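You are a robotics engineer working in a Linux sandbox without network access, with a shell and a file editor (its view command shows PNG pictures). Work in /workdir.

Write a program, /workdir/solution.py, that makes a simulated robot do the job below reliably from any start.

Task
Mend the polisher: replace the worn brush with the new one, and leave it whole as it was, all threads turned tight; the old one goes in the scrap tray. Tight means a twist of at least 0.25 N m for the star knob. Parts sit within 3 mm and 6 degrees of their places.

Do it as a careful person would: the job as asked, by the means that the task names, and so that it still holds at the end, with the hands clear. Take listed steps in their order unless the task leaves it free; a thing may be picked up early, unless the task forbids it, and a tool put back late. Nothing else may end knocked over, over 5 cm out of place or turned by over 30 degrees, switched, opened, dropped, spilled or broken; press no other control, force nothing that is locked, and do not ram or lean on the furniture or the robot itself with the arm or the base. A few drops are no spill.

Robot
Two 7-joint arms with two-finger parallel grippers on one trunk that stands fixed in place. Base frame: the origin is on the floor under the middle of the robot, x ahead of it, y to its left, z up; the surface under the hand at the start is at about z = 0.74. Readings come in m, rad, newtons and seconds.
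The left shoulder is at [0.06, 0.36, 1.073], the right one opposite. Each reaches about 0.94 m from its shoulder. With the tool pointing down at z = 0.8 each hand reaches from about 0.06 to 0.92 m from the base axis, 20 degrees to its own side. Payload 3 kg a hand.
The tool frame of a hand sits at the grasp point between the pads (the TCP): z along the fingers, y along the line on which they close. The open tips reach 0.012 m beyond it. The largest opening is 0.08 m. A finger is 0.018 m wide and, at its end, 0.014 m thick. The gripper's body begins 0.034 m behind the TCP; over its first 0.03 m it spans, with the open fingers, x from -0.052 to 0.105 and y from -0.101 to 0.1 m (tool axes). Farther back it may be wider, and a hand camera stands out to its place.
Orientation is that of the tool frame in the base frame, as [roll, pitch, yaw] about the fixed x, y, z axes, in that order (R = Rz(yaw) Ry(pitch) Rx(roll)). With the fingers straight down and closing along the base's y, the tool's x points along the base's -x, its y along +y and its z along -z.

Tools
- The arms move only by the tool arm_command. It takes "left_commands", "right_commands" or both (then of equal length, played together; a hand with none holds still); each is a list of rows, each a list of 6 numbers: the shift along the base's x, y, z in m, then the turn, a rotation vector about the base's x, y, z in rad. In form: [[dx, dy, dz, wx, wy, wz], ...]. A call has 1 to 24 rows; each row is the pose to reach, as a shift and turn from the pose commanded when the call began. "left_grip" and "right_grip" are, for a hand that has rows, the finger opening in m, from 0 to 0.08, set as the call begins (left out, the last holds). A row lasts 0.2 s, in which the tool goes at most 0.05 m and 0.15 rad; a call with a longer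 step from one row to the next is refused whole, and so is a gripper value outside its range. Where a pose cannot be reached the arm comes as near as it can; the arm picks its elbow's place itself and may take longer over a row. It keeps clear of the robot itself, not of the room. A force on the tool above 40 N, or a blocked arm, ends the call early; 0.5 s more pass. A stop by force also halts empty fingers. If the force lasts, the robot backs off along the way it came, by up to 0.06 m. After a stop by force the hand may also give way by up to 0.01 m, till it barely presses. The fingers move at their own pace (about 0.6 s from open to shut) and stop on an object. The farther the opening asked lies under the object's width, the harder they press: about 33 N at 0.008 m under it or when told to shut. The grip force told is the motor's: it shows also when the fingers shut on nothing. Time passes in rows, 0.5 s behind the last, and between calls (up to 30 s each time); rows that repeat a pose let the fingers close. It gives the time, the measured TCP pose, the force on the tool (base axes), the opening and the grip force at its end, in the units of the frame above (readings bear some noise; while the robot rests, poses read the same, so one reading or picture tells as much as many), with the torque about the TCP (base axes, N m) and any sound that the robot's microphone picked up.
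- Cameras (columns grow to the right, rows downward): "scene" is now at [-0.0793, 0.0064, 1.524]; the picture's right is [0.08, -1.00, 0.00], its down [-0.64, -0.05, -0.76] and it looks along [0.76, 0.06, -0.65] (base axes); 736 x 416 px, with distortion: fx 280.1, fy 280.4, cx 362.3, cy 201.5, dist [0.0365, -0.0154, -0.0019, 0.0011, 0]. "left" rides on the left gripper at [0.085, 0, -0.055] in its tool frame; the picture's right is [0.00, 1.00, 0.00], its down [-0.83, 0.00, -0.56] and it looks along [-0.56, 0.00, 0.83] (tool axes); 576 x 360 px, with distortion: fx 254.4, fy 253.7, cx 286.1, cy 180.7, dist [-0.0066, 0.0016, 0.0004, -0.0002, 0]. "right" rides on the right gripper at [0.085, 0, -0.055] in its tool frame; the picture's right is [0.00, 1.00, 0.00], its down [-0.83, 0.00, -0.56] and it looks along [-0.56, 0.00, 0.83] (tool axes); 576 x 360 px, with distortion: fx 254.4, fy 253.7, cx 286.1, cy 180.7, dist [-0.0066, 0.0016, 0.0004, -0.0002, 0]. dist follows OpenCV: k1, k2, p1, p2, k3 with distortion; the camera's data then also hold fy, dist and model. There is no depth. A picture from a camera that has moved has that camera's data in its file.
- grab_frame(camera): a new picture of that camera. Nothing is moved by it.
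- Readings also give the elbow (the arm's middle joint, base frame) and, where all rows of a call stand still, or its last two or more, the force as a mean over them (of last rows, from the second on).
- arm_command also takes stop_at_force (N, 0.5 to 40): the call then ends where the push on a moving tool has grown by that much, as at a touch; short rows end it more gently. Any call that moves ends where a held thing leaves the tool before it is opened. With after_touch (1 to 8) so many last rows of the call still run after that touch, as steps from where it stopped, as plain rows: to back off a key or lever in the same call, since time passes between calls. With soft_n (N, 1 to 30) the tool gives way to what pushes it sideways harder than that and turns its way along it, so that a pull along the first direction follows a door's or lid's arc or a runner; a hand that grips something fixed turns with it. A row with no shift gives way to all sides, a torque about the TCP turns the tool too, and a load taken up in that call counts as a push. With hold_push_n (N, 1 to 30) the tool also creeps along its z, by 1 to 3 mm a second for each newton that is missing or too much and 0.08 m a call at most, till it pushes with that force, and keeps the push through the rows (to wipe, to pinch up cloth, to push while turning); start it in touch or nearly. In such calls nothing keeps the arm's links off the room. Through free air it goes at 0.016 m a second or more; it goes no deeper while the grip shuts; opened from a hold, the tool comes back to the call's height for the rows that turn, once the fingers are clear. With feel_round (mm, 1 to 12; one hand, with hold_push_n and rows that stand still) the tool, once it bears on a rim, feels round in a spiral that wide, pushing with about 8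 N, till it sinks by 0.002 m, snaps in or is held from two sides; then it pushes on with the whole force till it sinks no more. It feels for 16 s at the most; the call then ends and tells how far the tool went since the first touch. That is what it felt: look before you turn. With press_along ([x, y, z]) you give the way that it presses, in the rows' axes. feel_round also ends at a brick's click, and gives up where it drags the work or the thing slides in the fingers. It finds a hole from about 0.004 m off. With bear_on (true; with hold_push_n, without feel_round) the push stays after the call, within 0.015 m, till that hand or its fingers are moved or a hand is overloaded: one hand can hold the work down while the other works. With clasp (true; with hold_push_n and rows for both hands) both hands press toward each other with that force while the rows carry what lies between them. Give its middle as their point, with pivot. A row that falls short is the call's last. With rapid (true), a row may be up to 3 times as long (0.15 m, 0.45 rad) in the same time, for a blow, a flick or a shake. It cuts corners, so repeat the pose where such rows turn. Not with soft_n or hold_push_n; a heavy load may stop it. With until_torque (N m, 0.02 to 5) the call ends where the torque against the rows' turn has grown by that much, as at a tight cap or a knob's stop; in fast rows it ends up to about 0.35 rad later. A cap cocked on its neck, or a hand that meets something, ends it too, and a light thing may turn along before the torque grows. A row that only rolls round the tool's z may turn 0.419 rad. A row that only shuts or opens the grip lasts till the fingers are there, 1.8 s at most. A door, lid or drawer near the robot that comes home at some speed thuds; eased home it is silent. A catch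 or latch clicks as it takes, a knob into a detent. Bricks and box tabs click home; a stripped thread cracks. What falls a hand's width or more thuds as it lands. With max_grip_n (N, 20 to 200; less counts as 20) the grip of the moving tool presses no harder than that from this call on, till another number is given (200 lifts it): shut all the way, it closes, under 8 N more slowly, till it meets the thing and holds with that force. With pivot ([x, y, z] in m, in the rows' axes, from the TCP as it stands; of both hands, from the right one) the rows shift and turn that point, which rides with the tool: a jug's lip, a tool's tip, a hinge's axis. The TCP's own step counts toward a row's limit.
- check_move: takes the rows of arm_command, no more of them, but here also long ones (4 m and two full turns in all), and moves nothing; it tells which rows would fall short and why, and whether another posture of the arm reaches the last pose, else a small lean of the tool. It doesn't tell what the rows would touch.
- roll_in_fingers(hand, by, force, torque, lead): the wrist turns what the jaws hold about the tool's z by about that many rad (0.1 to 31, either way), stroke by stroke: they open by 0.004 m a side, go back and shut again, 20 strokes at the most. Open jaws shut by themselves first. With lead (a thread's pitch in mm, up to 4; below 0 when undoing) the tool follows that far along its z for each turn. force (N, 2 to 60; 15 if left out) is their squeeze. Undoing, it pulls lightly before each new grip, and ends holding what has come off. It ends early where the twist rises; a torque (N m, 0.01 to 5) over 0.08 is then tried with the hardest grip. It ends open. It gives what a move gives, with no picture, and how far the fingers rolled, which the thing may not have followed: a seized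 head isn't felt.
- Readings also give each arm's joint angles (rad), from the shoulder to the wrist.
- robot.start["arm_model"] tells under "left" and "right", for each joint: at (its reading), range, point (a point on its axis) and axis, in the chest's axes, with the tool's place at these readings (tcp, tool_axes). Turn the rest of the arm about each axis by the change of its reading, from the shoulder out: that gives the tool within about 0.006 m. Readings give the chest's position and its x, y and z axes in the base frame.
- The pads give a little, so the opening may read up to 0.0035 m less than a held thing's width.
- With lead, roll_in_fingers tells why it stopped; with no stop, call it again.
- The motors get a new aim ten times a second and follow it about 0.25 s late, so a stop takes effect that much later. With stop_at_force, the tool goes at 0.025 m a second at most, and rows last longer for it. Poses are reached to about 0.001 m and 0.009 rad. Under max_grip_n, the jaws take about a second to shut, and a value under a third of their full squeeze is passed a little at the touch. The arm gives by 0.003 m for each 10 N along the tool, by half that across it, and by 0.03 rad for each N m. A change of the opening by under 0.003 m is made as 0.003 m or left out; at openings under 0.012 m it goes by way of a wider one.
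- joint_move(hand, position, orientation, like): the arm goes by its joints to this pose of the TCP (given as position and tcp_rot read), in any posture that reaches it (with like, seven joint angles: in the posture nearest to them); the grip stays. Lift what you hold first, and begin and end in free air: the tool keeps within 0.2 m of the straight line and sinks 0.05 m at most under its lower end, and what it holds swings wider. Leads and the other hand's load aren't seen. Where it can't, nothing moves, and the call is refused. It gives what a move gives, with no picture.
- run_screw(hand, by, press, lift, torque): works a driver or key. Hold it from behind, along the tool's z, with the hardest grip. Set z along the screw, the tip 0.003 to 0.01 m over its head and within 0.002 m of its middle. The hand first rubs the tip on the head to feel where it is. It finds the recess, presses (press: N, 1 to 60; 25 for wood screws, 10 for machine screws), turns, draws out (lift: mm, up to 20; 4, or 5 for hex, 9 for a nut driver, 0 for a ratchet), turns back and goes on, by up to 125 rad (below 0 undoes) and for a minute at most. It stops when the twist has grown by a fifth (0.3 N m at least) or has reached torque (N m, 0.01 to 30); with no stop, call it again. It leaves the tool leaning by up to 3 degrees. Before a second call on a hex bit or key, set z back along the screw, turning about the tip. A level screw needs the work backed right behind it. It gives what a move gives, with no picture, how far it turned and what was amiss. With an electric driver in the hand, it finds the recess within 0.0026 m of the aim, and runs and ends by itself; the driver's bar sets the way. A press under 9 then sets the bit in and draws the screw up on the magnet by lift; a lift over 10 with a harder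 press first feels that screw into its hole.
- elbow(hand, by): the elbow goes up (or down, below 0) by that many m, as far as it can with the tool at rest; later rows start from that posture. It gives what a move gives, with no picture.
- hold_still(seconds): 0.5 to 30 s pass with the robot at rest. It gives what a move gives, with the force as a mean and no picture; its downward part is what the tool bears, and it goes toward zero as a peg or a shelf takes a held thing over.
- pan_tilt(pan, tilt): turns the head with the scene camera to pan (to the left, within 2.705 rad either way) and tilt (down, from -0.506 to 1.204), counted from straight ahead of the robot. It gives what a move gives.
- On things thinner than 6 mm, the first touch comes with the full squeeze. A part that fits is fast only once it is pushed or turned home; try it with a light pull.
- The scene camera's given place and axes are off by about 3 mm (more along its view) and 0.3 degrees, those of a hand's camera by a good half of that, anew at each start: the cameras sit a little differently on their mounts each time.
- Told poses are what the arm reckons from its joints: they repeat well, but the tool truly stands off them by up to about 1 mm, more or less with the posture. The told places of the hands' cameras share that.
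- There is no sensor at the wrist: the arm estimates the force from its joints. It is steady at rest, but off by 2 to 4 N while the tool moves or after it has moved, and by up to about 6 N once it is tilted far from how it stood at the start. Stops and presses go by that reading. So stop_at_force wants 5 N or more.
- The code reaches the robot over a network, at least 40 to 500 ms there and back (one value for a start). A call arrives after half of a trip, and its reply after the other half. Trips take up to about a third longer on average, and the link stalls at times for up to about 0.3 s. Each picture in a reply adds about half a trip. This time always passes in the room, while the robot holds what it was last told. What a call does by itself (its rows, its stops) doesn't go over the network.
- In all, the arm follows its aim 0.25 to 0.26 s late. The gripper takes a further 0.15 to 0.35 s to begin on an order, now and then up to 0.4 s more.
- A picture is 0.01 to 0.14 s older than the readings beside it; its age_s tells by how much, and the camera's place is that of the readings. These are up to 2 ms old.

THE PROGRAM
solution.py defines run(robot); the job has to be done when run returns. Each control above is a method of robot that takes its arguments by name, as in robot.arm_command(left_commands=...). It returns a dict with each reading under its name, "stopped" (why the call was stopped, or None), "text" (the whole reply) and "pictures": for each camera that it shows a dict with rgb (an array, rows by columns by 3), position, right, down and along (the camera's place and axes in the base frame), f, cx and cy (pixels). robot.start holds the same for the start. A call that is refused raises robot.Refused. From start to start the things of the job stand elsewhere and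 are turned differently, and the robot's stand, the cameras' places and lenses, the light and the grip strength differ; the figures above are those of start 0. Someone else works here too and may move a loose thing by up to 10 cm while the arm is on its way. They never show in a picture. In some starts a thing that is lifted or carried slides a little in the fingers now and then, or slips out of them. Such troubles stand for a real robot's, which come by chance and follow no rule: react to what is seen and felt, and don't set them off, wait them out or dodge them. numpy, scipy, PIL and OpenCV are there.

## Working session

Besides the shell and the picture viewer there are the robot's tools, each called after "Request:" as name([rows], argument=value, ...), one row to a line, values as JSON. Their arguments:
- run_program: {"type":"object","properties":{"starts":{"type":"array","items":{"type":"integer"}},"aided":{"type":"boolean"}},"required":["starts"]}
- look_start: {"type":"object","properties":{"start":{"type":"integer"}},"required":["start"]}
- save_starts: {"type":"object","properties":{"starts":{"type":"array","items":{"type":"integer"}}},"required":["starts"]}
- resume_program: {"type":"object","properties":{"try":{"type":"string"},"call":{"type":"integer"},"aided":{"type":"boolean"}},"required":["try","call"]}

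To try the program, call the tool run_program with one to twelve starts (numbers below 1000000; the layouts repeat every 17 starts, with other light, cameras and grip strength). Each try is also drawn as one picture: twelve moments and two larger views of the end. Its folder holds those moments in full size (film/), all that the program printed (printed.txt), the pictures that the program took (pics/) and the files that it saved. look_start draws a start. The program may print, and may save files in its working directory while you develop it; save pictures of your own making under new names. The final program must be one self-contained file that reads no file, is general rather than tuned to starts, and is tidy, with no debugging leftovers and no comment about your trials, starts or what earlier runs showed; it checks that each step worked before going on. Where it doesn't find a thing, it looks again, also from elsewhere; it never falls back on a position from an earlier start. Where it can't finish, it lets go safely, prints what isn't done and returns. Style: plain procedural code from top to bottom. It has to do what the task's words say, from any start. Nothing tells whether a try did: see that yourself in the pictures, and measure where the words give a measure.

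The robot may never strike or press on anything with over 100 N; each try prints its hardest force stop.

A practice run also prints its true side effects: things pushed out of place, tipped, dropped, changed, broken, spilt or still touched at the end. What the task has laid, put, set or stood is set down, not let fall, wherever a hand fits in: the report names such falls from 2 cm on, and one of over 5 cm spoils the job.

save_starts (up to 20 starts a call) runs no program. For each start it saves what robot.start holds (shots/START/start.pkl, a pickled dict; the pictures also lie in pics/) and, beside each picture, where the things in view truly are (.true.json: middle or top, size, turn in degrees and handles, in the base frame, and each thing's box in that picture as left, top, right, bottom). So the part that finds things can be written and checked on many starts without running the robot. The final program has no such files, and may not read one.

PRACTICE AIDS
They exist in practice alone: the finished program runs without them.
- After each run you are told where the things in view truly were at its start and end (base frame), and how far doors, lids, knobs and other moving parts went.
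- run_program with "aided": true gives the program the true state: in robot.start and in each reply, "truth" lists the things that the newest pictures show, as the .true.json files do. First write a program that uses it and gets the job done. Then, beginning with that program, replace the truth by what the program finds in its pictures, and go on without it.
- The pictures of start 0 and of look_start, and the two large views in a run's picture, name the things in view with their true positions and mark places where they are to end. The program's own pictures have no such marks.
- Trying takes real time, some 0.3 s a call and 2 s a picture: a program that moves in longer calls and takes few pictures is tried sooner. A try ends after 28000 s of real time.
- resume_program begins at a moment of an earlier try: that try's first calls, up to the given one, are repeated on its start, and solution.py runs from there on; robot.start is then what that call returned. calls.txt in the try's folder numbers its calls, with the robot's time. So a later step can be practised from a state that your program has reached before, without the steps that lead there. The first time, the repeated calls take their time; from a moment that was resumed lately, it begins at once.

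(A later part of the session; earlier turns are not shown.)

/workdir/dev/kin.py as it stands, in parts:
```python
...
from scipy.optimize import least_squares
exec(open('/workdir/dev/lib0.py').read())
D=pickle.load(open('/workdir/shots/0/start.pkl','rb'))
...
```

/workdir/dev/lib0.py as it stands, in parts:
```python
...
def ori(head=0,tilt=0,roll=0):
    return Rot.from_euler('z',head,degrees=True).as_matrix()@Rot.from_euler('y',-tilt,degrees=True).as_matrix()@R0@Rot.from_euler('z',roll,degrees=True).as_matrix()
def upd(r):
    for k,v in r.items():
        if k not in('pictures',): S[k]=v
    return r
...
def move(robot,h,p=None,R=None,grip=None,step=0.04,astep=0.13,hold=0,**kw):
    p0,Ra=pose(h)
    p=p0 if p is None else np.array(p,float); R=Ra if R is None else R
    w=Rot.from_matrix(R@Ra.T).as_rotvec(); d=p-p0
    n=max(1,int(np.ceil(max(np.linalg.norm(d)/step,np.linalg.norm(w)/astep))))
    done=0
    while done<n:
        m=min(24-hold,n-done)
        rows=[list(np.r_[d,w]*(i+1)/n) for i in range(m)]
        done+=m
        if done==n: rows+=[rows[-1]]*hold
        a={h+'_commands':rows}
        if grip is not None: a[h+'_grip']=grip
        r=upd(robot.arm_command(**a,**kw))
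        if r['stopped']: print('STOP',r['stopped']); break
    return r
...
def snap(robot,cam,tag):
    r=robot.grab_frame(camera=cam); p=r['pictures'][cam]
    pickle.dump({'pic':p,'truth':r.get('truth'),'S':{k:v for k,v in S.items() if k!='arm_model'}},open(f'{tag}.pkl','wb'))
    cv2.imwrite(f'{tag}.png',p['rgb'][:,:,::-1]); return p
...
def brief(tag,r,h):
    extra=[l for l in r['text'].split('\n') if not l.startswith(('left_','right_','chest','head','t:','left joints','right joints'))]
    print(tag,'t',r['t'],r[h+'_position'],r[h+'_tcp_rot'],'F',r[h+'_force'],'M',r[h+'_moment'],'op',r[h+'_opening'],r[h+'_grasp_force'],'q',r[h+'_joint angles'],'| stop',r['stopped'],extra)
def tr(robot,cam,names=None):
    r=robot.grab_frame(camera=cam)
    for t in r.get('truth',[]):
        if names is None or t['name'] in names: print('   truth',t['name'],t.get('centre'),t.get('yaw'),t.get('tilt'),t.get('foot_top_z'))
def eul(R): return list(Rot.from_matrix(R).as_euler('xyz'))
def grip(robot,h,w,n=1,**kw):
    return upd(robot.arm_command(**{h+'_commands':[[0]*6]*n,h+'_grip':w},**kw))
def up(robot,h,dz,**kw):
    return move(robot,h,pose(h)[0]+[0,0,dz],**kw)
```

View /workdir/tmp/a.png

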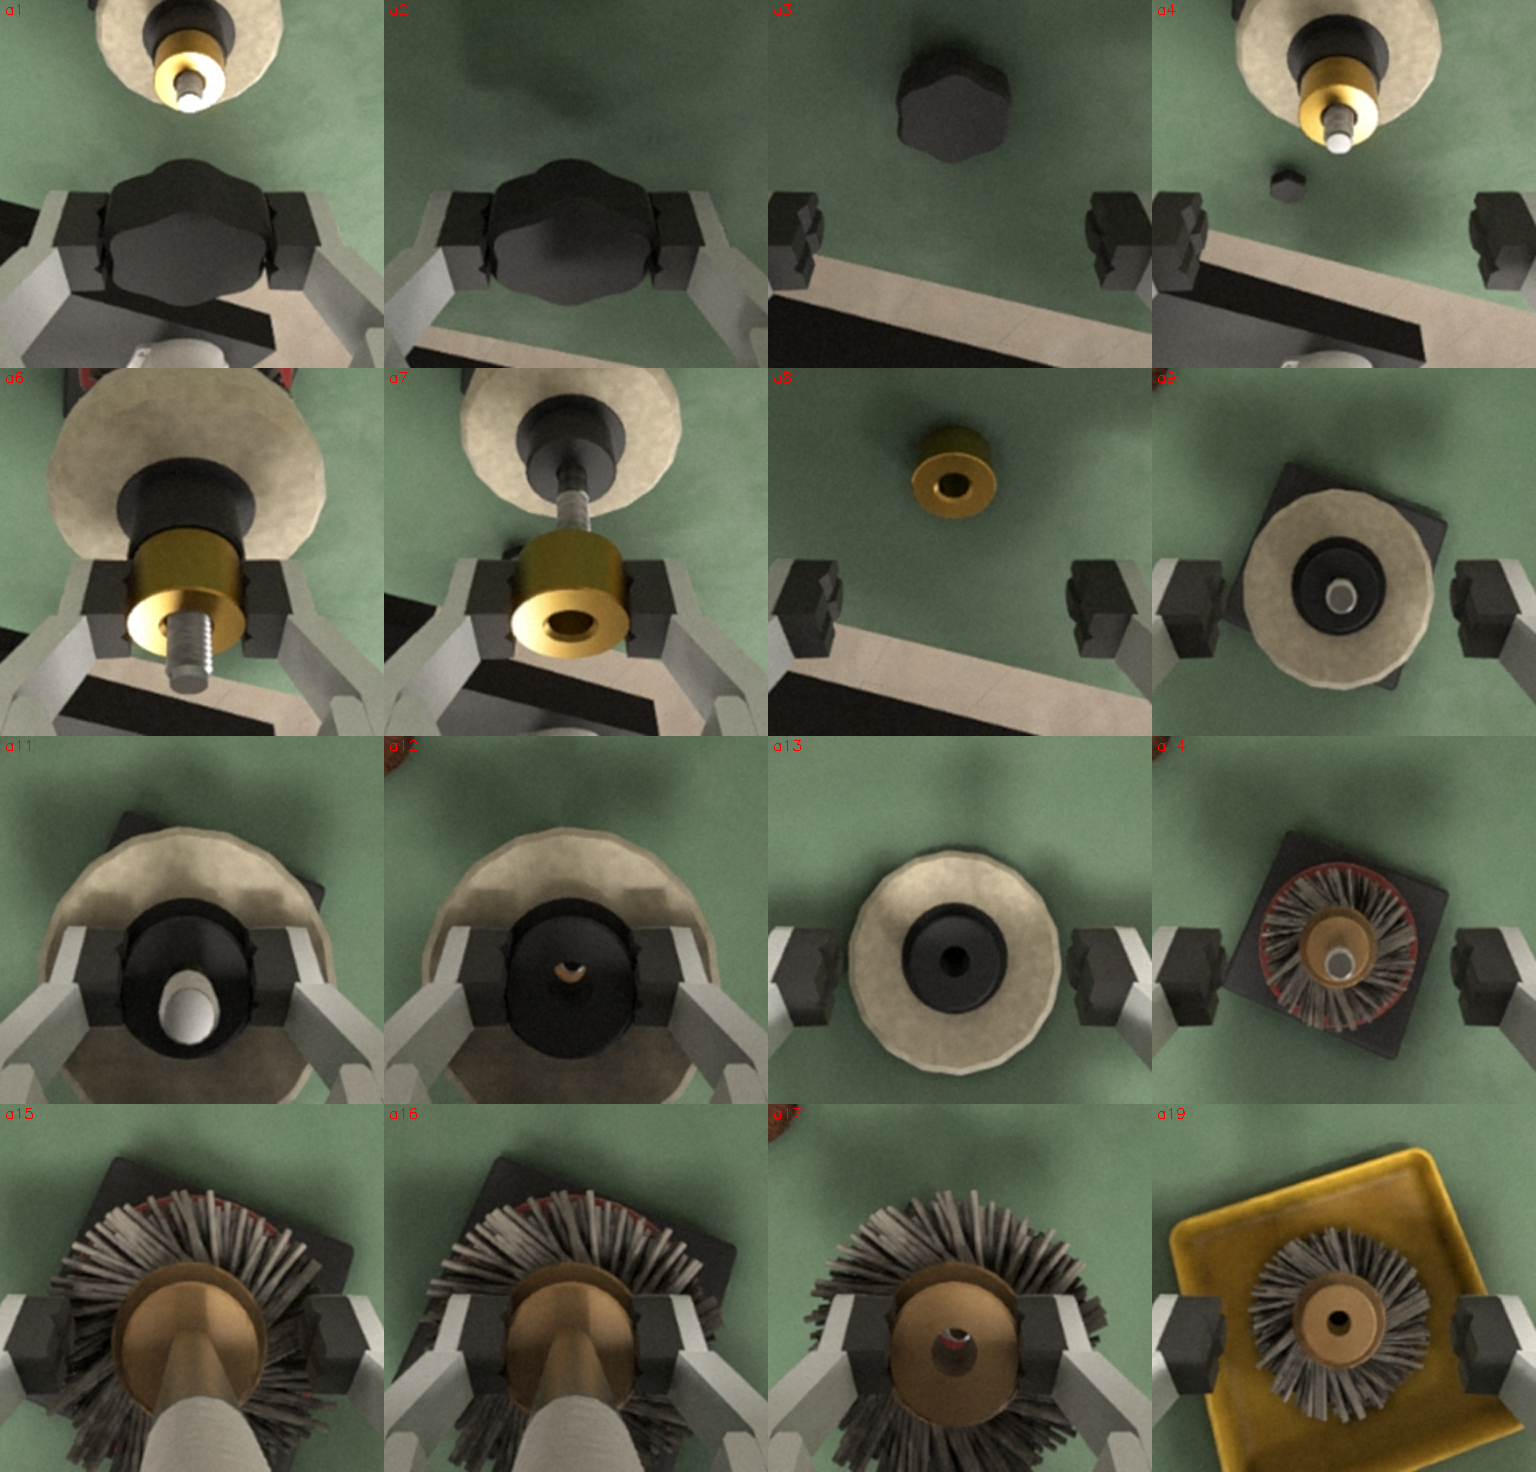

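```bash
cd /workdir; python3 - <<'E'
s=open('dev/lib0.py').read()
s=s.replace("""'q',r[h+'_joint angles'],'| stop',r['stopped'],extra)""","""'q7',r[h+'_joint angles'][6],'|',[e[:110] for e in extra])""").replace("print('STOP',r['stopped']); break","break")
open('dev/lib0.py','w').write(s)
E
cat > dev/e6.py <<'E'
def stroke(robot,h,ang,lead,grip_=None,pre=0,**kw):
    n=int(np.ceil(abs(ang)/0.41))
    rows=[[0]*6]*pre+[[0,0,-lead*ang/6.283*(i+1)/n,0,0,-ang*(i+1)/n] for i in range(n)]
    a={h+'_commands':rows}
    if grip_ is not None: a[h+'_grip']=grip_
    return upd(robot.arm_command(**a,**kw))
def run(robot):
    upd(robot.hold_still(seconds=0.5))
    def at(xy,z): return [xy[0],xy[1],z]
    c=np.array([0.7158,-0.001])
    h='left'; b=[0.731,0.28]; R=ori(-25,48,180)
    r=upd(robot.joint_move(hand=h,position=[0.7,0.33,1.05],orientation=eul(R),like=[-0.3,0.5,0.5,2.0,-0.5,0.0,-2.9])); brief('jm',r,h)
    r=move(robot,h,at(b,0.86),R,hold=1,grip=0.06); snap(robot,h,'b1')
    r=move(robot,h,at(b,0.783),R,step=0.02,hold=1); r=grip(robot,h,0); brief('new',r,h); snap(robot,h,'b2')
    up(robot,h,0.27); R=ori(-40,48,180)
    r=move(robot,h,at(c+[0.04,-0.04],1.05),R,hold=1); snap(robot,h,'b3')
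    r=move(robot,h,at(c+[-0.05,0.05],1.03),R,hold=1); snap(robot,h,'b4')
    for off in ([0.003,0],[0.002,0],[0,0.002],[0.001,0],[0,0]):
        r=move(robot,h,at(c+off,1.012),R,hold=2); brief('over %s'%off,r,h)
        r=move(robot,h,at(c+off,0.985),R,step=0.003,stop_at_force=6); brief('ins',r,h)
        snap(robot,h,'b5_%d_%d'%(off[0]*1000,off[1]*1000)); 
        if off!=[0,0]: move(robot,h,at(c+off,1.012),R,step=0.01)
    r=move(robot,h,at(c,0.875),R,step=0.005,stop_at_force=8); brief('down',r,h); snap(robot,h,'b6')
    r=grip(robot,h,0.06); up(robot,h,0.12,step=0.02); snap(robot,h,'b7'); tr(robot,h,['new brush'])
    move(robot,h,[0.65,0.35,1.05],ori(-25,48,180))
    h='right'; R=ori(40,48,180); bp=[0.58,-0.33]
    move(robot,h,at(bp,1.0),R); move(robot,h,at(bp,0.86),R,hold=1); snap(robot,h,'b8')
    move(robot,h,at(bp,0.783),R,step=0.02,hold=1); r=grip(robot,h,0); brief('buff',r,h)
    up(robot,h,0.25); c=np.array([0.7165,-0.0018])
    r=move(robot,h,at(c,1.012),R,hold=2); snap(robot,h,'b9')
    r=move(robot,h,at(c,0.92),R,step=0.005,stop_at_force=8); brief('down',r,h)
    r=grip(robot,h,0.06); up(robot,h,0.08,step=0.02); tr(robot,h,['wool buff'])
    R=ori(29,0,180); cp=[0.47,-0.1995]; kp=[0.4695,-0.08]
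    move(robot,h,at(cp,1.0),R); move(robot,h,at(cp,0.80),R,hold=1); snap(robot,h,'b10')
    move(robot,h,at(np.array(cp)+0.002*np.array([0.875,0.485]),0.754),R,step=0.02,hold=1); snap(robot,h,'b11'); r=grip(robot,h,0); brief('collar',r,h); snap(robot,h,'b12'); tr(robot,h,['brass collar'])
    up(robot,h,0.24)
    r=move(robot,h,at(c,0.982),R,hold=2); snap(robot,h,'b13')
    r=move(robot,h,at(c,0.94),R,step=0.005,stop_at_force=8); brief('down',r,h)
    r=grip(robot,h,0.06); up(robot,h,0.05,step=0.02); tr(robot,h,['brass collar'])
    move(robot,h,at(kp,1.0),R); move(robot,h,at(kp,0.80),R,hold=1); snap(robot,h,'b14')
    move(robot,h,at(kp,0.758),R,step=0.02,hold=1); r=grip(robot,h,0); brief('knob',r,h); snap(robot,h,'b15')
    up(robot,h,0.24)
    r=move(robot,h,at(c,0.986),R,hold=2); snap(robot,h,'b16')
    r=move(robot,h,at(c,0.97),R,step=0.002,stop_at_force=5); brief('down',r,h); tr(robot,h,['star knob'])
    for i in range(7):
        r=stroke(robot,h,4.189,0.0015,until_torque=0.5); brief('turn',r,h); tr(robot,h,['star knob'])
        if r['stopped']: break
        r=stroke(robot,h,-4.189,0,0.06,pre=4); brief('back',r,h)
        r=grip(robot,h,0); brief('grip',r,h)
    r=upd(robot.roll_in_fingers(hand=h,by=15,lead=1.5,torque=0.4)); brief('roll',r,h); tr(robot,h,['star knob'])
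    snap(robot,h,'b17')
E
cat dev/lib0.py dev/e6.py > solution.py; tail -3 runs/006_start0/calls.txt
```

```text
73 288.4 s grab_frame
74 288.9 s grab_frame
75 290.8 s arm_command
```

Request:
resume_program(try="runs/006_start0", call=64, aided=true)

```text
start 0: the program ran to its end; ended at 451 s after 115 calls; force stops 10, the hardest at 57 N; side effects: none; picture: runs/007_start0/film.png
truly, at the start (base frame, m): upright shoe polisher middle [0.716, -0.001, 0.851], turned -71.0 degrees; new brush middle [0.731, 0.28, 0.763], turned 139.0 degrees; wool buff middle [0.716, -0.001, 0.909], turned -71.0 degrees; brass collar middle [0.716, -0.001, 0.941], turned -71.0 degrees; star knob middle [0.716, -0.001, 0.961], turned -71.0 degrees; worn brush middle [0.716, -0.001, 0.863], turned -71.0 degrees; shine scrap top [0.838, -0.29, 0.744], turned -67.0 degrees
truly, at the end (base frame, m): upright shoe polisher middle [0.716, -0.001, 0.851], turned -71.0 degrees; new brush middle [0.81, 0.03, 0.768], turned -94.0 degrees; wool buff middle [0.535, -0.177, 0.763], turned -120.0 degrees; brass collar middle [0.44, -0.19, 0.749], turned -83.0 degrees; star knob middle [0.469, -0.079, 0.751], turned -68.0 degrees; worn brush middle [0.707, -0.008, 0.978], turned -62.0 degrees; shine scrap top [0.838, -0.29, 0.744], turned -67.0 degrees; scrap tray middle [0.838, -0.29, 0.755], turned -67.0 degrees; leaflet middle [1.0, 0.392, 0.873], turned -69.0 degrees
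at its end (1 is at the sh', 'stops so far: 10, the hardest at 57 N']
   truth star knob [0.469, -0.079, 0.751] -68.0 0 [0.74, 0.763]
back t 428.3 [0.495, -0.1211, 0.8023] [3.121, -0.208, 1.588] F [0.1, 0.5, 0.1] M [0.04, 0.0, 0.05] op 0.0595 0.0 q7 -1.429 | ['right hand out of reach, approached as far as the arm can: row 10 (row 10: joint 5, 6 at its end (1 is at the ', 'stops so far: 10, the hardest at 57 N']
grip t 430.2 [0.4951, -0.1211, 0.8021] [3.123, -0.208, 1.585] F [-0.1, 0.2, -0.6] M [0.05, 0.01, 0.1] op 0.0 20.5 q7 -1.426 | ['stops so far: 10, the hardest at 57 N']
turn t 432.8 [0.494, -0.1229, 0.8004] [3.136, -0.214, -0.513] F [-1.6, 0.6, 1.7] M [-0.01, -0.03, 0.13] op 0.0 20.1 q7 0.88 | ['right hand out of reach, approached as far as the arm can: row 6 (row 6: joint 5, 6 at its end (1 is at the sh', 'stops so far: 10, the hardest at 57 N']
   truth star knob [0.469, -0.079, 0.751] -68.0 0 [0.74, 0.763]
back t 436.6 [0.492, -0.1234, 0.799] [3.124, -0.216, 1.653] F [-0.3, 0.6, -0.4] M [-0.01, -0.03, 0.06] op 0.0604 0.1 q7 -1.504 | ['right hand out of reach, approached as far as the arm can: row 10 (row 10: joint 5, 6 at its end (1 is at the ', 'stops so far: 10, the hardest at 57 N']
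grip t 438.4 [0.492, -0.1235, 0.799] [3.124, -0.216, 1.647] F [0.0, 0.4, -0.4] M [0.02, -0.01, 0.05] op 0.0 25.9 q7 -1.501 | ['stops so far: 10, the hardest at 57 N']
turn t 441.0 [0.491, -0.1247, 0.7972] [3.134, -0.222, -0.574] F [-0.9, 0.5, 1.6] M [0.03, 0.06, 0.04] op 0.0 25.9 q7 0.96 | ['right hand out of reach, approached as far as the arm can: row 6 (row 6: joint 5, 6 at its end (1 is at the sh', 'stops so far: 10, the hardest at 57 N']
   truth star knob [0.469, -0.079, 0.751] -68.0 0 [0.74, 0.763]
back t 445.3 [0.4887, -0.1248, 0.7961] [3.122, -0.223, 1.71] F [0.4, -0.6, -0.2] M [0.15, 0.04, 0.16] op 0.0595 0.1 q7 -1.571 | ['right hand out of reach, approached as far as the arm can: row 11 (row 11: joint 5, 6 at its end (1 is at the ', 'stops so far: 10, the hardest at 57 N']
grip t 447.1 [0.4889, -0.1247, 0.7962] [3.122, -0.223, 1.712] F [-0.6, 0.3, -0.6] M [0.02, -0.02, -0.02] op 0.0 23.7 q7 -1.573 | ['stops so far: 10, the hardest at 57 N']
roll t 449.5 [0.4889, -0.1247, 0.7962] [3.122, -0.223, 1.712] F [-0.7, 0.2, -0.5] M [0.04, -0.02, -0.01] op 0.0 23.8 q7 -1.573 | ['stops so far: 10, the hardest at 57 N', 'fingers rolled: 0.0', 'strokes: 0', 'stopped: the jaws are shut, and hold nothing']
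   truth star knob [0.469, -0.079, 0.751] -68.0 0 [0.74, 0.763]
```

```bash
cd /workdir; cut -c1-220 runs/007*/printed.txt | head -42
```

```text
jm t 283.1 [0.7001, 0.33, 1.0505] [-3.14, -0.834, -0.433] F [-1.3, 0.0, -0.4] M [-0.09, -0.11, 0.04] op 0.08 0.0 q7 -3.117 | []
new t 289.5 [0.7308, 0.2797, 0.7832] [-3.135, -0.838, -0.443] F [0.0, 0.7, 1.2] M [-0.03, 0.11, 0.04] op 0.0314 33.2 q7 -3.327 | []
over [0.003, 0] t 298.8 [0.7328, 0.0326, 1.0476] [3.104, -0.84, -0.644] F [3.0, 2.5, 2.0] M [0.0, 0.1, -0.06] op 0.031 32.6 q7 -2.983 | ['stops so far: 3, the hardest at 57 N', 'stopped in row 3 (left hand): the force on
ins t 300.3 [0.7324, 0.033, 1.0473] [3.096, -0.845, -0.633] F [0.7, 0.9, 3.5] M [0.24, 0.22, 0.12] op 0.0308 32.8 q7 -2.971 | ['stops so far: 3, the hardest at 57 N', 'stopped in row 3 (left hand): the force on the tool 
over [0.002, 0] t 304.0 [0.7278, 0.0151, 1.0391] [3.108, -0.867, -0.656] F [0.2, 0.6, 1.6] M [-0.11, 0.08, -0.04] op 0.0308 32.9 q7 -2.911 | ['stops so far: 5, the hardest at 57 N', 'stopped in row 3 (left hand): the for
ins t 305.5 [0.7276, 0.0153, 1.0389] [3.105, -0.869, -0.655] F [-1.1, 1.0, 0.8] M [-0.13, 0.15, 0.01] op 0.0308 32.6 q7 -2.906 | ['stops so far: 5, the hardest at 57 N', 'stopped in row 3 (left hand): the force on the to
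over [0, 0.002] t 309.2 [0.7209, 0.0051, 1.0336] [3.131, -0.873, -0.678] F [-0.7, 0.7, 5.2] M [0.14, 0.25, 0.01] op 0.0308 32.9 q7 -2.841 | ['stops so far: 7, the hardest at 57 N', 'stopped in row 3 (left hand): the forc
ins t 310.7 [0.7205, 0.0052, 1.0335] [3.131, -0.876, -0.677] F [-0.8, 0.2, 2.6] M [0.12, 0.21, -0.03] op 0.0308 33.2 q7 -2.836 | ['stops so far: 7, the hardest at 57 N', 'stopped in row 3 (left hand): the force on the to
over [0.001, 0] t 313.8 [0.7188, 0.002, 1.0317] [3.138, -0.862, -0.693] F [0.0, 1.0, 2.5] M [0.02, 0.14, 0.03] op 0.0308 33.4 q7 -2.843 | ['stops so far: 8, the hardest at 57 N', 'stopped in row 2 (left hand): the force 
ins t 315.2 [0.7186, 0.0022, 1.0317] [3.138, -0.862, -0.695] F [0.6, 0.6, 1.2] M [0.06, 0.18, -0.01] op 0.0308 32.5 q7 -2.843 | ['stops so far: 8, the hardest at 57 N', 'stopped in row 3 (left hand): the force on the too
over [0, 0] t 318.8 [0.7186, 0.0011, 1.0104] [3.053, -0.811, -0.626] F [11.0, 5.6, 27.8] M [-0.8, 2.1, 0.2] op 0.0305 33.0 q7 -2.873 | ['stops so far: 8, the hardest at 57 N']
ins t 320.1 [0.7227, 0.0142, 1.0046] [3.084, -0.794, -0.648] F [3.2, 0.6, 8.4] M [-0.16, 0.63, 0.1] op 0.0304 33.0 q7 -2.913 | ['stops so far: 9, the hardest at 57 N', 'stopped in row 2 (right hand): the force on the too
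down t 322.0 [0.7228, 0.0137, 1.0046] [3.077, -0.792, -0.635] F [-1.2, 1.2, 0.9] M [-0.26, 0.07, -0.03] op 0.0304 32.9 q7 -2.897 | ['stops so far: 9, the hardest at 57 N', 'stopped in row 2 (left hand): the force on the 
   truth new brush [0.81, 0.03, 0.768] -94.0 145 [0.717, 0.818]
buff t 337.4 [0.5799, -0.3314, 0.8261] [3.14, -0.855, 0.702] F [2.8, -1.8, 1.0] M [0.16, 0.38, 0.22] op 0.0304 33.3 q7 -3.341 | ['stops so far: 10, the hardest at 57 N']
down t 345.2 [0.7164, -0.0017, 1.0045] [3.14, -0.834, 0.702] F [0.6, -0.2, 1.7] M [-0.07, 0.17, 0.02] op 0.0304 33.2 q7 -0.754 | ['stops so far: 10, the hardest at 57 N', 'stopped in row 4 (right hand): the force on the 
   truth wool buff [0.535, -0.176, 0.763] -120.0 0 [0.74, 0.786]
collar t 358.3 [0.4736, -0.1975, 0.7555] [3.138, 0.012, 0.504] F [0.4, -0.2, 3.5] M [0.08, 0.07, 0.12] op 0.0264 33.2 q7 -0.494 | ['stops so far: 10, the hardest at 57 N']
   truth brass collar [0.47, -0.198, 0.749] -79.0 0 [0.74, 0.758]
down t 366.4 [0.4895, -0.1817, 0.7945] [3.138, -0.047, 0.503] F [-0.5, -0.5, -0.8] M [0.0, -0.02, 0.02] op 0.0264 33.3 q7 -0.38 | ['right hand out of reach, approached as far as the arm can: row 3 (row 3: joint 5, 6 at i
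   truth brass collar [0.44, -0.19, 0.749] -83.0 180 [0.74, 0.758]
knob t 375.4 [0.4763, -0.1319, 0.7838] [3.138, -0.046, 0.503] F [0.2, 1.4, 1.0] M [-0.05, -0.04, 0.09] op 0.0 24.5 q7 -0.286 | ['stops so far: 10, the hardest at 57 N']
down t 391.5 [0.5081, -0.1145, 0.8159] [3.135, -0.141, 0.505] F [-2.5, -0.4, -0.6] M [-0.04, -0.27, -0.06] op 0.0 24.8 q7 -0.251 | ['right hand out of reach, approached as far as the arm can: row 5 (row 5: joint 5, 6 at 
   truth star knob [0.469, -0.079, 0.751] -68.0 0 [0.74, 0.763]
turn t 393.2 [0.5068, -0.1155, 0.8144] [-3.14, -0.152, 0.059] F [-1.4, 0.0, 0.9] M [0.08, -0.09, 0.05] op 0.0 24.3 q7 0.237 | ['right hand out of reach, approached as far as the arm can: row 2 (row 2: joint 5, 6 at its e
   truth star knob [0.469, -0.079, 0.751] -68.0 0 [0.74, 0.763]
back t 396.7 [0.5053, -0.1158, 0.8124] [3.131, -0.164, 1.147] F [-0.3, 1.6, -0.2] M [-0.14, 0.0, 0.0] op 0.06 0.2 q7 -0.932 | ['right hand out of reach, approached as far as the arm can: row 7 (row 7: joint 5, 6 at its e
grip t 398.8 [0.5052, -0.1164, 0.8121] [3.133, -0.164, 1.14] F [-0.9, 1.4, -0.3] M [-0.14, -0.06, 0.06] op 0.0 25.1 q7 -0.929 | ['stops so far: 10, the hardest at 57 N']
turn t 400.8 [0.5044, -0.1171, 0.8114] [-3.138, -0.171, -0.194] F [-1.2, 0.1, 0.5] M [0.0, 0.0, 0.11] op 0.0 24.8 q7 0.511 | ['right hand out of reach, approached as far as the arm can: row 4 (row 4: joint 5, 6 at its en
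   truth star knob [0.469, -0.079, 0.751] -68.0 0 [0.74, 0.763]
back t 404.7 [0.5021, -0.1176, 0.8099] [3.129, -0.178, 1.33] F [-1.4, 1.3, -1.0] M [-0.07, -0.09, 0.08] op 0.0602 0.0 q7 -1.138 | ['right hand out of reach, approached as far as the arm can: row 9 (row 9: joint 5, 6 at i
grip t 406.4 [0.5019, -0.1178, 0.8096] [3.131, -0.178, 1.328] F [-1.5, 1.1, -0.7] M [-0.07, -0.09, 0.09] op 0.0 25.9 q7 -1.136 | ['stops so far: 10, the hardest at 57 N']
turn t 408.6 [0.5011, -0.1186, 0.8083] [-3.141, -0.185, -0.318] F [-2.1, -0.2, -0.2] M [-0.01, -0.14, 0.08] op 0.0 25.6 q7 0.651 | ['right hand out of reach, approached as far as the arm can: row 5 (row 5: joint 5, 6 at 
   truth star knob [0.469, -0.079, 0.751] -68.0 0 [0.74, 0.763]
back t 412.4 [0.4997, -0.1192, 0.8074] [3.126, -0.194, 1.463] F [-1.5, 0.4, -1.5] M [0.0, -0.1, 0.05] op 0.0595 0.1 q7 -1.286 | ['right hand out of reach, approached as far as the arm can: row 9 (row 9: joint 5, 6 at its
grip t 414.0 [0.4992, -0.1194, 0.8066] [3.128, -0.194, 1.457] F [-0.8, 0.4, 0.1] M [-0.03, -0.02, 0.02] op 0.0 22.5 q7 -1.285 | ['stops so far: 10, the hardest at 57 N']
turn t 416.4 [0.4986, -0.1206, 0.8059] [3.134, -0.197, -0.386] F [-1.0, 2.1, 0.5] M [-0.23, 0.0, -0.02] op 0.0 23.0 q7 0.738 | ['right hand out of reach, approached as far as the arm can: row 5 (row 5: joint 5, 6 at its 
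   truth star knob [0.469, -0.079, 0.751] -68.0 0 [0.74, 0.763]
back t 420.5 [0.4977, -0.1204, 0.8045] [3.126, -0.199, 1.52] F [0.3, -0.5, -1.2] M [0.08, 0.12, 0.16] op 0.0595 0.1 q7 -1.353 | ['right hand out of reach, approached as far as the arm can: row 10 (row 10: joint 5, 6 at i
grip t 422.1 [0.4976, -0.1205, 0.8045] [3.126, -0.199, 1.52] F [0.4, -0.1, -1.4] M [0.06, 0.17, 0.17] op 0.0 22.4 q7 -1.354 | ['stops so far: 10, the hardest at 57 N']
turn t 424.5 [0.4965, -0.1215, 0.8031] [3.136, -0.202, -0.45] F [-0.2, 2.0, 1.8] M [-0.21, 0.06, 0.06] op 0.0 22.9 q7 0.81 | ['right hand out of reach, approached as far as the arm can: row 6 (row 6: joint 5, 6 at its en
   truth star knob [0.469, -0.079, 0.751] -68.0 0 [0.74, 0.763]
```

```bash
cd /workdir; cat > dev/core.py <<'E'
import cv2
import numpy as np
from scipy.optimize import least_squares
from scipy.spatial.transform import Rotation

TABLE = 0.74
SPINDLE_TOP = TABLE + 0.223
SLANT = 48.0
UP = np.array([0.0, 0.0, 1.0])
SIDE = {"left": 1.0, "right": -1.0}

# The hand as balls in the tool frame: x, y, z, radius.
HAND_BALLS = np.array(
    [[0, y, -0.054, 0.021] for y in (-0.085, -0.055, -0.028, 0, 0.028, 0.055, 0.085)]
    + [[0, y, -0.085, 0.028] for y in (-0.08, -0.04, 0, 0.04, 0.08)]
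    + [[-0.038, 0, -0.062, 0.025], [0.09, 0, -0.065, 0.022], [0, 0, -0.14, 0.06], [0, 0, -0.2, 0.06],
       [0, 0, -0.26, 0.055]])

now = {}


class Failed(Exception):
    """A step that did not work."""


def note(reply):
    now.update({key: value for key, value in reply.items() if key != "pictures"})
    return reply


def tool_pose(hand):
    return np.array(now[hand + "_position"]), Rotation.from_euler("xyz", now[hand + "_tcp_rot"]).as_matrix()


def joints(hand):
    return np.array(now[hand + "_joint angles"])


def at(xy, z):
    return np.array([xy[0], xy[1], z])


def attitude(heading, slant=0.0):
    """Fingers leaning by slant toward heading (degrees), the camera on the side they lean to."""
    return Rotation.from_euler("xyz", [180, -slant, heading], degrees=True).as_matrix()


def arm_frames(hand, q):
    model = now["arm_model"][hand]
    turn = np.tile(np.array(now["chest axes"]).T, (len(q), 1, 1))
    shift = np.tile(now["chest position"], (len(q), 1))
    points, axes = [], []
    for i, (point, axis) in enumerate(zip(np.array(model["point"]), np.array(model["axis"]))):
        points.append(turn @ point + shift)
        axes.append(turn @ axis)
        step = Rotation.from_rotvec(np.outer(q[:, i] - model["at"][i], axis / np.linalg.norm(axis))).as_matrix()
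        turn = turn @ step
        shift = points[-1] - turn @ point
    return (turn @ np.array(model["tcp"]) + shift, turn @ np.array(model["tool_axes"]).T,
            np.stack(points, 1), np.stack(axes, 1))


def solve_joints(hand, position, turns, q, rounds=40):
    low, high = np.array(now["arm_model"][hand]["range"]).T
    low[3] = 0.48
    for _ in range(rounds):
        tcp, turn, points, axes = arm_frames(hand, q)
        miss = np.hstack([position - tcp, 0.3 * Rotation.from_matrix(turns @ turn.transpose(0, 2, 1)).as_rotvec()])
        jac = np.concatenate([np.cross(axes, tcp[:, None] - points), 0.3 * axes], 2)
        step = (jac @ np.linalg.solve(jac.transpose(0, 2, 1) @ jac + 2e-4 * np.eye(6), miss[..., None]))[..., 0]
        step /= np.maximum(1, np.abs(step).max(1, keepdims=True) / 0.3)
        q = np.clip(q + step, low + 0.02, high - 0.02)
    return q, np.linalg.norm(miss, axis=1)


def clearance(hand, q, posts, load=0.0):
    """Least gap between the arm and upright posts (x, y, radius, top), for each posture."""
    tcp, turn, points, _ = arm_frames(hand, q)
    hand_balls = tcp[:, None] + HAND_BALLS[:, :3] @ turn.transpose(0, 2, 1)
    forearm = [points[:, 4] + share * (points[:, 3] - points[:, 4]) for share in (0, 0.25, 0.5, 0.75, 1)]
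    balls = np.concatenate([hand_balls, np.stack(forearm, 1), tcp[:, None]], 1)
    radii = np.r_[HAND_BALLS[:, 3], 0.1, 0.1, 0.08, 0.07, 0.08, load if load else -1]
    aside = np.linalg.norm(balls[:, :, None, :2] - posts[:, :2], axis=3) - posts[:, 2]
    above = balls[:, :, None, 2] - posts[:, 3]
    gaps = np.hypot(np.maximum(aside, 0), np.maximum(above, 0)) - radii[:, None]
    return gaps.min((1, 2))


def strain(hand, q):
    """How awkward a posture is: near a joint's end, stretched, with a straight wrist or a swung elbow."""
    low, high = np.array(now["arm_model"][hand]["range"]).T
    margin = np.minimum(q - low, high - q)
    _, _, points, _ = arm_frames(hand, q)
    inward = 0.24 - SIDE[hand] * points[:, 3, 1]
    return (30 * (np.maximum(0.4 - margin, 0) ** 2).sum(1) + 8 * np.maximum(0.95 - q[:, 3], 0) ** 2
            + 2.5 * np.maximum(0.5 - q[:, 5], 0) + 0.5 * q[:, 2] ** 2 + 6 * np.maximum(inward, 0))


def approaches(hand, xy, heights, slant, posts, headings=None):
    """Ways to work straight down through the heights at xy: costs, headings and the postures at the top."""
    outward = np.array(xy) - arm_frames(hand, joints(hand)[None])[2][0, 0, :2]
    bearing = np.arctan2(outward[1], outward[0])
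    if headings is None:
        headings = np.degrees(bearing) + (np.arange(-105, 106, 15) if slant else np.arange(0, 360, 30))
    wrists = [(q5, q7) for q5 in ((-1.7, 0, 1.7) if slant else (0,)) for q7 in (-2.9, -1.0, 1.0)]
    seeds = np.array([[-SIDE[hand] * bearing - q3, 0.7, q3, 1.7, q5, 0.7, q7]
                      for q3 in (-0.4, 0, 0.4) for q5, q7 in wrists])
    heading = np.repeat(headings, len(seeds))
    q = np.tile(seeds, (len(headings), 1))
    turns = np.array([attitude(h, slant) for h in heading])
    cost, top = np.zeros(len(q)), None
    for z in heights:
        q, miss = solve_joints(hand, at(xy, z), turns, q, 40 if top is None else 15)
        top = q if top is None else top
        gap = clearance(hand, q, posts)
        cost = np.maximum(cost, strain(hand, q) + 100 * np.maximum(0.03 - gap, 0)
                          + np.where((miss > 0.002) | (gap < 0.002), np.inf, 0))
    good = np.isfinite(cost)
    return cost[good], heading[good], top[good]
E
cat > tmp/r2.py <<'E'
exec(open('dev/core.py').read())
import pickle,json,time
np.set_printoptions(precision=1,suppress=True,linewidth=170)
def layout(i):
    T={}
    for c in ['scene','left','right']:
        for t in json.load(open(f'/workdir/shots/{i}/pics/000_{c}.true.json'))['things']: T[t['name']]=t
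    return np.array(T['upright shoe polisher']['centre'][:2]),np.array(T['new brush']['centre'][:2]),np.array(T['shine scrap']['top'][:2])
def plan(src,dst,slant):
    best=(np.inf,)
    for h in SIDE:
        a=approaches(h,src[0],src[1],slant,src[2]); b=approaches(h,dst[0],dst[1],slant,dst[2])
        if len(a[0])==0 or len(b[0])==0: continue
        C=a[0][:,None]+b[0][None]+0.8*np.linalg.norm(a[2][:,None]-b[2][None],axis=2)
        i,j=np.unravel_index(C.argmin(),C.shape)
        if C[i,j]<best[0]: best=(C[i,j],h,a[1][i],a[2][i],b[1][j],b[2][j])
    return best
for i in range(17):
    note(pickle.load(open(f'shots/{i}/start.pkl','rb')))
    c,b,t=layout(i)
    body=np.array([[*c,0.058,0.84],[*c,0.103,0.757],[*t,0.09,0.765]])
    full=np.vstack([body,[[*c,0.047,0.915],[*c,0.022,0.975]]])
    t0=time.time()
    k=min([(a[0].min(),h,a[2][a[0].argmin()]) for h in SIDE for a in [approaches(h,c,[0.995,0.945],0,body)] if len(a[0])] or [None])
    t2=t-0.015*(t-[0.06,-0.36])/np.linalg.norm(t-[0.06,-0.36])
    w=plan((c,[1.03,0.95,0.883],body),(t2,[0.95,0.86,0.787],full[[0,1,3,4]]),48)
    n=plan((b,[0.95,0.86,0.783],full),(c,[1.03,0.95,0.883],body),48)
    f=lambda r:'%.1f %s h%.0f %s -> h%.0f %s'%r if len(r)>1 else 'NONE'
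    print(i,'knob','%.1f %s q4 %.2f'%(k[0],k[1],k[2][3]) if k else None,'%.1fs'%(time.time()-t0)); print('    worn',f(w)); print('    new ',f(n))
E
python3 tmp/r2.py
```

```text
0 knob 0.0 right q4 1.20 1.4s
    worn 0.3 right h104 [0.3 0.7 0.1 1.4 0.9 1.2 1.3] -> h80 [-0.1  0.8 -0.   1.3  1.   1.2  1.2]
    new  0.4 left h-97 [-0.   0.6 -0.1  1.6  0.9  1.3  1. ] -> h-104 [0.3 0.7 0.1 1.4 0.9 1.2 1.3]
1 knob 0.0 right q4 1.60 1.3s
    worn 0.4 right h-33 [ 0.4  0.4  0.2  1.8 -1.1  1.  -1.3] -> h-56 [ 0.2  0.4  0.   2.  -1.2  0.8 -1.1]
    new  0.3 left h-124 [ 0.2  0.8 -0.   1.3  0.8  1.5  0.9] -> h-124 [0.4 0.8 0.1 1.2 0.8 1.5 1.2]
2 knob 0.0 right q4 1.82 1.5s
    worn 0.6 right h108 [0.3 0.3 0.1 1.9 0.9 1.1 1.1] -> h73 [ 0.1  0.7 -0.   1.4  1.1  0.9  1.3]
    new  0.4 left h-118 [ 0.1  0.5 -0.1  1.7  0.8  1.4  0.8] -> h-125 [0.3 0.5 0.1 1.6 0.8 1.4 1.1]
3 knob 0.0 left q4 1.45 1.5s
    worn 0.4 right h95 [0.4 0.7 0.2 1.3 0.8 1.  1.5] -> h69 [0.  0.9 0.  1.1 1.  1.  1.5]
    new  0.4 left h-97 [ 0.1  0.5 -0.2  1.8  0.9  1.3  0.9] -> h-97 [ 0.3  0.5 -0.1  1.6  1.   1.2  1.2]
4 knob 0.0 left q4 1.01 1.4s
    worn 0.4 right h88 [0.3 0.6 0.1 1.4 0.9 0.9 1.4] -> h55 [ 0.1  0.9 -0.   1.2  1.1  0.7  1.6]
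    new  0.4 left h-93 [-0.1  0.7 -0.   1.4  0.9  1.4  1. ] -> h-103 [0.3 0.7 0.1 1.2 0.9 1.2 1.3]
5 knob 0.0 right q4 1.61 1.4s
    worn 0.3 right h122 [0.  0.7 0.1 1.2 0.7 1.6 1. ] -> h102 [-0.2  0.8 -0.   1.2  0.8  1.6  0.9]
    new  0.5 right h2 [ 0.2  0.5  0.4  1.9 -1.6  0.5 -1.3] -> h-28 [ 0.3  0.3  0.1  2.  -1.2  0.7 -1.4]
6 knob 0.0 left q4 1.00 1.3s
    worn 0.8 right h3 [ 0.3  0.9  0.5  1.1 -1.3  0.8 -1.9] -> h-19 [ 0.1  1.   0.3  1.1 -1.2  0.6 -1.8]
    new  0.2 left h-80 [-0.1  0.8 -0.   1.3  1.   1.2  1.2] -> h-93 [0.1 0.7 0.1 1.2 0.9 1.2 1.3]
7 knob 0.6 left q4 0.70 1.4s
    worn 0.6 right h87 [0.3 0.7 0.1 1.3 0.9 1.  1.5] -> h101 [ 0.   0.6 -0.1  1.7  0.9  1.3  0.9]
    new  0.4 left h-88 [ 0.1  0.6 -0.1  1.6  1.   1.1  1.1] -> h-87 [ 0.4  0.7 -0.1  1.3  1.   1.   1.5]
8 knob 0.0 right q4 1.33 1.3s
    worn 0.7 right h101 [0.2 0.6 0.1 1.5 0.9 1.2 1.3] -> h52 [ 0.1  1.  -0.   1.1  1.   0.7  1.6]
    new  0.6 left h-121 [ 0.1  0.5 -0.1  1.7  0.8  1.5  0.8] -> h-106 [0.3 0.7 0.1 1.3 0.9 1.2 1.3]
9 knob 0.0 right q4 1.50 1.4s
    worn 0.7 right h103 [0.2 0.5 0.1 1.6 0.9 1.1 1.2] -> h55 [ 0.1  0.9 -0.   1.2  1.1  0.7  1.6]
    new  0.4 left h-103 [ 0.1  0.6 -0.1  1.7  0.9  1.3  0.9] -> h-107 [0.3 0.6 0.1 1.4 0.9 1.2 1.3]
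10 knob 0.0 right q4 1.53 1.3s
    worn 0.4 right h103 [0.2 0.5 0.1 1.6 0.9 1.1 1.2] -> h75 [-0.1  0.6 -0.   1.5  1.   1.1  1.1]
    new  0.3 left h-92 [ 0.1  0.8 -0.   1.3  1.   1.2  1.2] -> h-108 [0.3 0.6 0.1 1.4 0.9 1.2 1.3]
11 knob 0.0 left q4 1.71 1.3s
    worn 0.3 right h124 [0.3 0.5 0.1 1.5 0.8 1.4 1.1] -> h102 [ 0.   0.7 -0.   1.4  0.9  1.3  1. ]
    new  0.3 left h-118 [ 0.1  0.5 -0.1  1.7  0.8  1.5  0.8] -> h-122 [0.3 0.5 0.1 1.6 0.8 1.4 1.1]
12 knob 0.0 left q4 1.70 1.4s
    worn 1.0 right h100 [0.4 0.8 0.2 1.1 0.8 1.  1.6] -> h99 [-0.1  0.6  0.1  1.6  0.8  1.3  1. ]
    new  0.6 left h15 [ 0.2  0.6  0.5  1.7 -1.5  0.8 -1.3] -> h43 [ 0.3  0.3  0.2  1.9 -1.1  0.9 -1.2]
13 knob 0.0 left q4 1.87 1.4s
    worn 0.3 right h129 [0.4 0.7 0.2 1.3 0.7 1.4 1.2] -> h126 [0.1 0.7 0.1 1.4 0.7 1.5 0.9]
    new  0.5 left h-64 [-0.   0.7 -0.   1.6  1.1  0.9  1.3] -> h-101 [0.2 0.3 0.1 1.9 0.9 1.1 1.1]
14 knob 0.0 right q4 1.38 1.4s
    worn 0.5 right h95 [ 0.2  0.6 -0.1  1.5  1.   1.2  1.2] -> h95 [-0.   0.4 -0.1  1.9  0.9  1.3  0.8]
    new  0.6 left h-113 [0.1 0.8 0.2 1.3 0.7 1.3 1.1] -> h-95 [0.4 0.8 0.2 1.1 0.7 1.  1.6]
15 knob 0.0 right q4 1.25 1.3s
    worn 0.4 right h-45 [ 0.3  0.5  0.2  1.6 -1.1  1.  -1.3] -> h-79 [ 0.1  0.4  0.1  1.9 -1.   1.1 -1. ]
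    new  0.8 right h-1 [ 0.2  0.9  0.5  1.3 -1.4  0.6 -1.7] -> h-30 [ 0.2  0.5  0.2  1.7 -1.2  0.7 -1.5]
16 knob 0.0 right q4 1.61 1.3s
    worn 0.5 right h90 [ 0.2  0.4 -0.1  1.7  1.   1.2  1.2] -> h88 [-0.1  0.4 -0.2  2.   0.9  1.3  0.8]
    new  0.8 left h-86 [ 0.4  0.9 -0.   1.2  1.   1.   1.4] -> h-85 [ 0.7  0.9 -0.1  1.1  1.   0.8  1.7]
```

```bash
cd /workdir; cat > dev/vis.py <<'E'


def lens(pic):
    return np.array([[pic["f"], 0, pic["cx"]], [0, pic.get("fy", pic["f"]), pic["cy"]], [0, 0, 1]]), np.array(
        pic.get("dist", np.zeros(5)), float)


def camera_axes(pic):
    return np.array([pic["right"], pic["down"], pic["along"]])


def project(pic, points):
    local = (np.asarray(points) - pic["position"]) @ camera_axes(pic).T
    matrix, (k1, k2, p1, p2, k3) = lens(pic)
    x, y = np.moveaxis(np.clip(local[..., :2] / np.maximum(local[..., 2:], 1e-3), -1.8, 1.8), -1, 0)
    r2 = np.minimum(x * x + y * y, 2.5)
    gain = 1 + r2 * (k1 + r2 * (k2 + r2 * k3))
    u = x * gain + 2 * p1 * x * y + p2 * (r2 + 2 * x * x)
    v = y * gain + p1 * (r2 + 2 * y * y) + 2 * p2 * x * y
    return np.stack([matrix[0, 0] * u + matrix[0, 2], matrix[1, 1] * v + matrix[1, 2]], -1)


def on_level(pic, pixels, z):
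    """Where the rays through these pixels meet the level z."""
    flat = cv2.undistortPoints(np.array(pixels, float).reshape(-1, 1, 2), *lens(pic))[:, 0]
    rays = np.c_[flat, np.ones(len(flat))] @ camera_axes(pic)
    return pic["position"] + rays * ((z - pic["position"][2]) / np.minimum(rays[:, 2:], -1e-3))


def sample(image, pixels, outside=0.0):
    pixels = np.asarray(pixels, np.float32)
    rows = pixels.reshape(-1, pixels.shape[-2], 2)
    values = cv2.remap(np.asarray(image, np.float32), rows, None, cv2.INTER_LINEAR, borderValue=(outside,) * 4)
    return values.reshape(pixels.shape[:-1] + image.shape[2:])


def tints(pic):
    """Log redness, blueness and brightness of each pixel, counted from those of the green table."""
    logs = np.log(cv2.GaussianBlur(pic["rgb"].astype(np.float32), (0, 0), 0.7) + 6)
    values = np.dstack([logs[..., 0] - logs[..., 1], logs[..., 2] - logs[..., 1], logs[..., 1]])
    green = (values[..., 0] < -0.1) & (values[..., 0] + values[..., 1] < -0.35) & (values[..., 2] > 3.6)
    if green.sum() < 500:
        raise Failed("the table is not in view")
    return values - np.median(values[green], axis=0)
E
cat > tmp/c1.py <<'E'
exec(open('dev/core.py').read()); exec(open('dev/vis.py').read())
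import pickle,json
np.set_printoptions(precision=2,suppress=True,linewidth=170)
exec(open('tmp/r2.py').read().split('def plan')[0].split('linewidth=170)')[1])
for i in range(17):
    D=pickle.load(open(f'shots/{i}/start.pkl','rb')); c,b,t=layout(i)
    pic=D['pictures']['scene']; T=tints(pic); e=np.array([-1,0]); 
    P={'red':at(c+e*0.05,0.81),'buff':at(c+e*0.035,0.91),'brush':at(b+e*0.035,0.766),'hub':at(b+e*0.01,0.786),'tray':at(t,0.744),'knob':at(c,0.973),'worn':at(c+e*.04,0.853)}
    v=sample(T,project(pic,np.array(list(P.values())))[None])[0]
    print(i,' '.join('%s%s'%(k,x) for k,x in zip(P,v)))
E
python3 tmp/c1.py
```

```text
0 red[ 1.01  0.11 -1.08] buff[0.25 0.07 0.37] brush[ 0.65 -0.12 -0.89] hub[ 0.41 -0.17  0.01] tray[ 0.42 -0.86  0.38] knob[ 0.2   0.18 -0.77] worn[ 0.66  0.13 -1.24]
1 red[ 1.06  0.15 -0.93] buff[0.26 0.03 0.08] brush[ 0.63 -0.14 -0.87] hub[ 0.39 -0.13  0.16] tray[ 0.42 -0.83  0.35] knob[ 0.21  0.15 -0.99] worn[ 0.45  0.11 -1.15]
2 red[ 1.1   0.17 -1.  ] buff[0.25 0.06 0.23] brush[ 0.67 -0.14 -0.86] hub[ 0.4  -0.17  0.04] tray[ 0.45 -0.83  0.04] knob[ 0.21  0.16 -0.96] worn[ 0.26  0.14 -0.64]
3 red[ 1.08  0.17 -1.09] buff[ 0.27  0.07 -0.07] brush[ 0.63 -0.15 -0.85] hub[ 0.4  -0.13  0.08] tray[ 0.41 -0.83  0.34] knob[ 0.3   0.17 -0.93] worn[ 0.25  0.1  -0.81]
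4 red[ 1.07  0.14 -1.07] buff[0.26 0.06 0.32] brush[ 0.64 -0.16 -0.89] hub[ 0.4  -0.15  0.15] tray[ 0.43 -0.85  0.29] knob[ 0.17  0.17 -0.81] worn[ 0.34  0.14 -0.9 ]
5 red[ 0.99  0.15 -0.89] buff[0.26 0.06 0.17] brush[ 0.65 -0.19 -0.88] hub[ 0.41 -0.16  0.11] tray[ 0.43 -0.87  0.29] knob[ 0.19  0.12 -0.79] worn[ 0.3   0.11 -0.99]
6 red[ 1.13  0.13 -1.1 ] buff[0.25 0.07 0.4 ] brush[ 0.61 -0.12 -0.7 ] hub[ 0.39 -0.14  0.15] tray[ 0.43 -0.84  0.31] knob[ 0.18  0.18 -0.76] worn[ 0.33  0.13 -0.77]
7 red[ 1.15  0.15 -1.08] buff[0.25 0.05 0.21] brush[ 0.62 -0.09 -0.9 ] hub[ 0.4  -0.13  0.17] tray[ 0.43 -0.87  0.37] knob[ 0.22  0.17 -0.87] worn[ 0.32  0.12 -0.89]
8 red[ 0.84  0.08 -0.78] buff[0.25 0.06 0.22] brush[ 0.61 -0.11 -0.89] hub[ 0.44 -0.19 -0.11] tray[ 0.42 -0.89  0.27] knob[ 0.2   0.16 -0.95] worn[ 0.54  0.13 -0.86]
9 red[ 1.11  0.07 -1.25] buff[ 0.26  0.02 -0.2 ] brush[ 0.65 -0.25 -0.83] hub[ 0.39 -0.15  0.07] tray[ 0.41 -0.86  0.29] knob[ 0.2   0.13 -1.  ] worn[ 0.38  0.07 -1.51]
10 red[ 1.09  0.16 -0.94] buff[0.26 0.05 0.12] brush[ 0.66 -0.24 -0.79] hub[ 0.39 -0.16  0.07] tray[ 0.42 -0.89  0.31] knob[ 0.24  0.15 -0.98] worn[ 0.33  0.11 -0.89]
11 red[ 0.96  0.17 -0.79] buff[0.26 0.07 0.17] brush[ 0.54 -0.17 -0.43] hub[ 0.47 -0.3  -0.25] tray[ 0.43 -0.86  0.33] knob[ 0.13  0.09 -0.83] worn[ 0.25  0.11 -0.7 ]
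12 red[ 1.2   0.17 -1.01] buff[0.26 0.08 0.44] brush[ 0.66 -0.12 -0.96] hub[ 0.4  -0.13  0.14] tray[ 0.42 -0.87  0.37] knob[ 0.17  0.18 -0.79] worn[ 0.38  0.13 -0.81]
13 red[ 1.11  0.19 -0.79] buff[0.26 0.07 0.44] brush[ 0.59 -0.19 -0.57] hub[ 0.43 -0.22 -0.05] tray[ 0.46 -0.84  0.13] knob[ 0.21  0.2  -0.79] worn[ 0.28  0.12 -0.5 ]
14 red[ 0.85  0.09 -0.94] buff[0.25 0.05 0.23] brush[ 0.63 -0.12 -0.93] hub[ 0.45 -0.22 -0.27] tray[ 0.43 -0.85  0.33] knob[ 0.2   0.16 -0.89] worn[ 0.63  0.13 -1.11]
15 red[ 1.17  0.11 -1.21] buff[0.26 0.06 0.25] brush[ 0.64 -0.11 -0.87] hub[ 0.39 -0.12  0.19] tray[ 0.42 -0.86  0.25] knob[ 0.18  0.15 -0.77] worn[ 0.26  0.11 -0.52]
16 red[ 1.07  0.15 -0.85] buff[0.27 0.04 0.01] brush[ 0.69 -0.2  -1.21] hub[ 0.41 -0.13 -0.05] tray[ 0.42 -0.82  0.39] knob[ 0.2   0.09 -1.  ] worn[ 0.33  0.11 -0.81]
```

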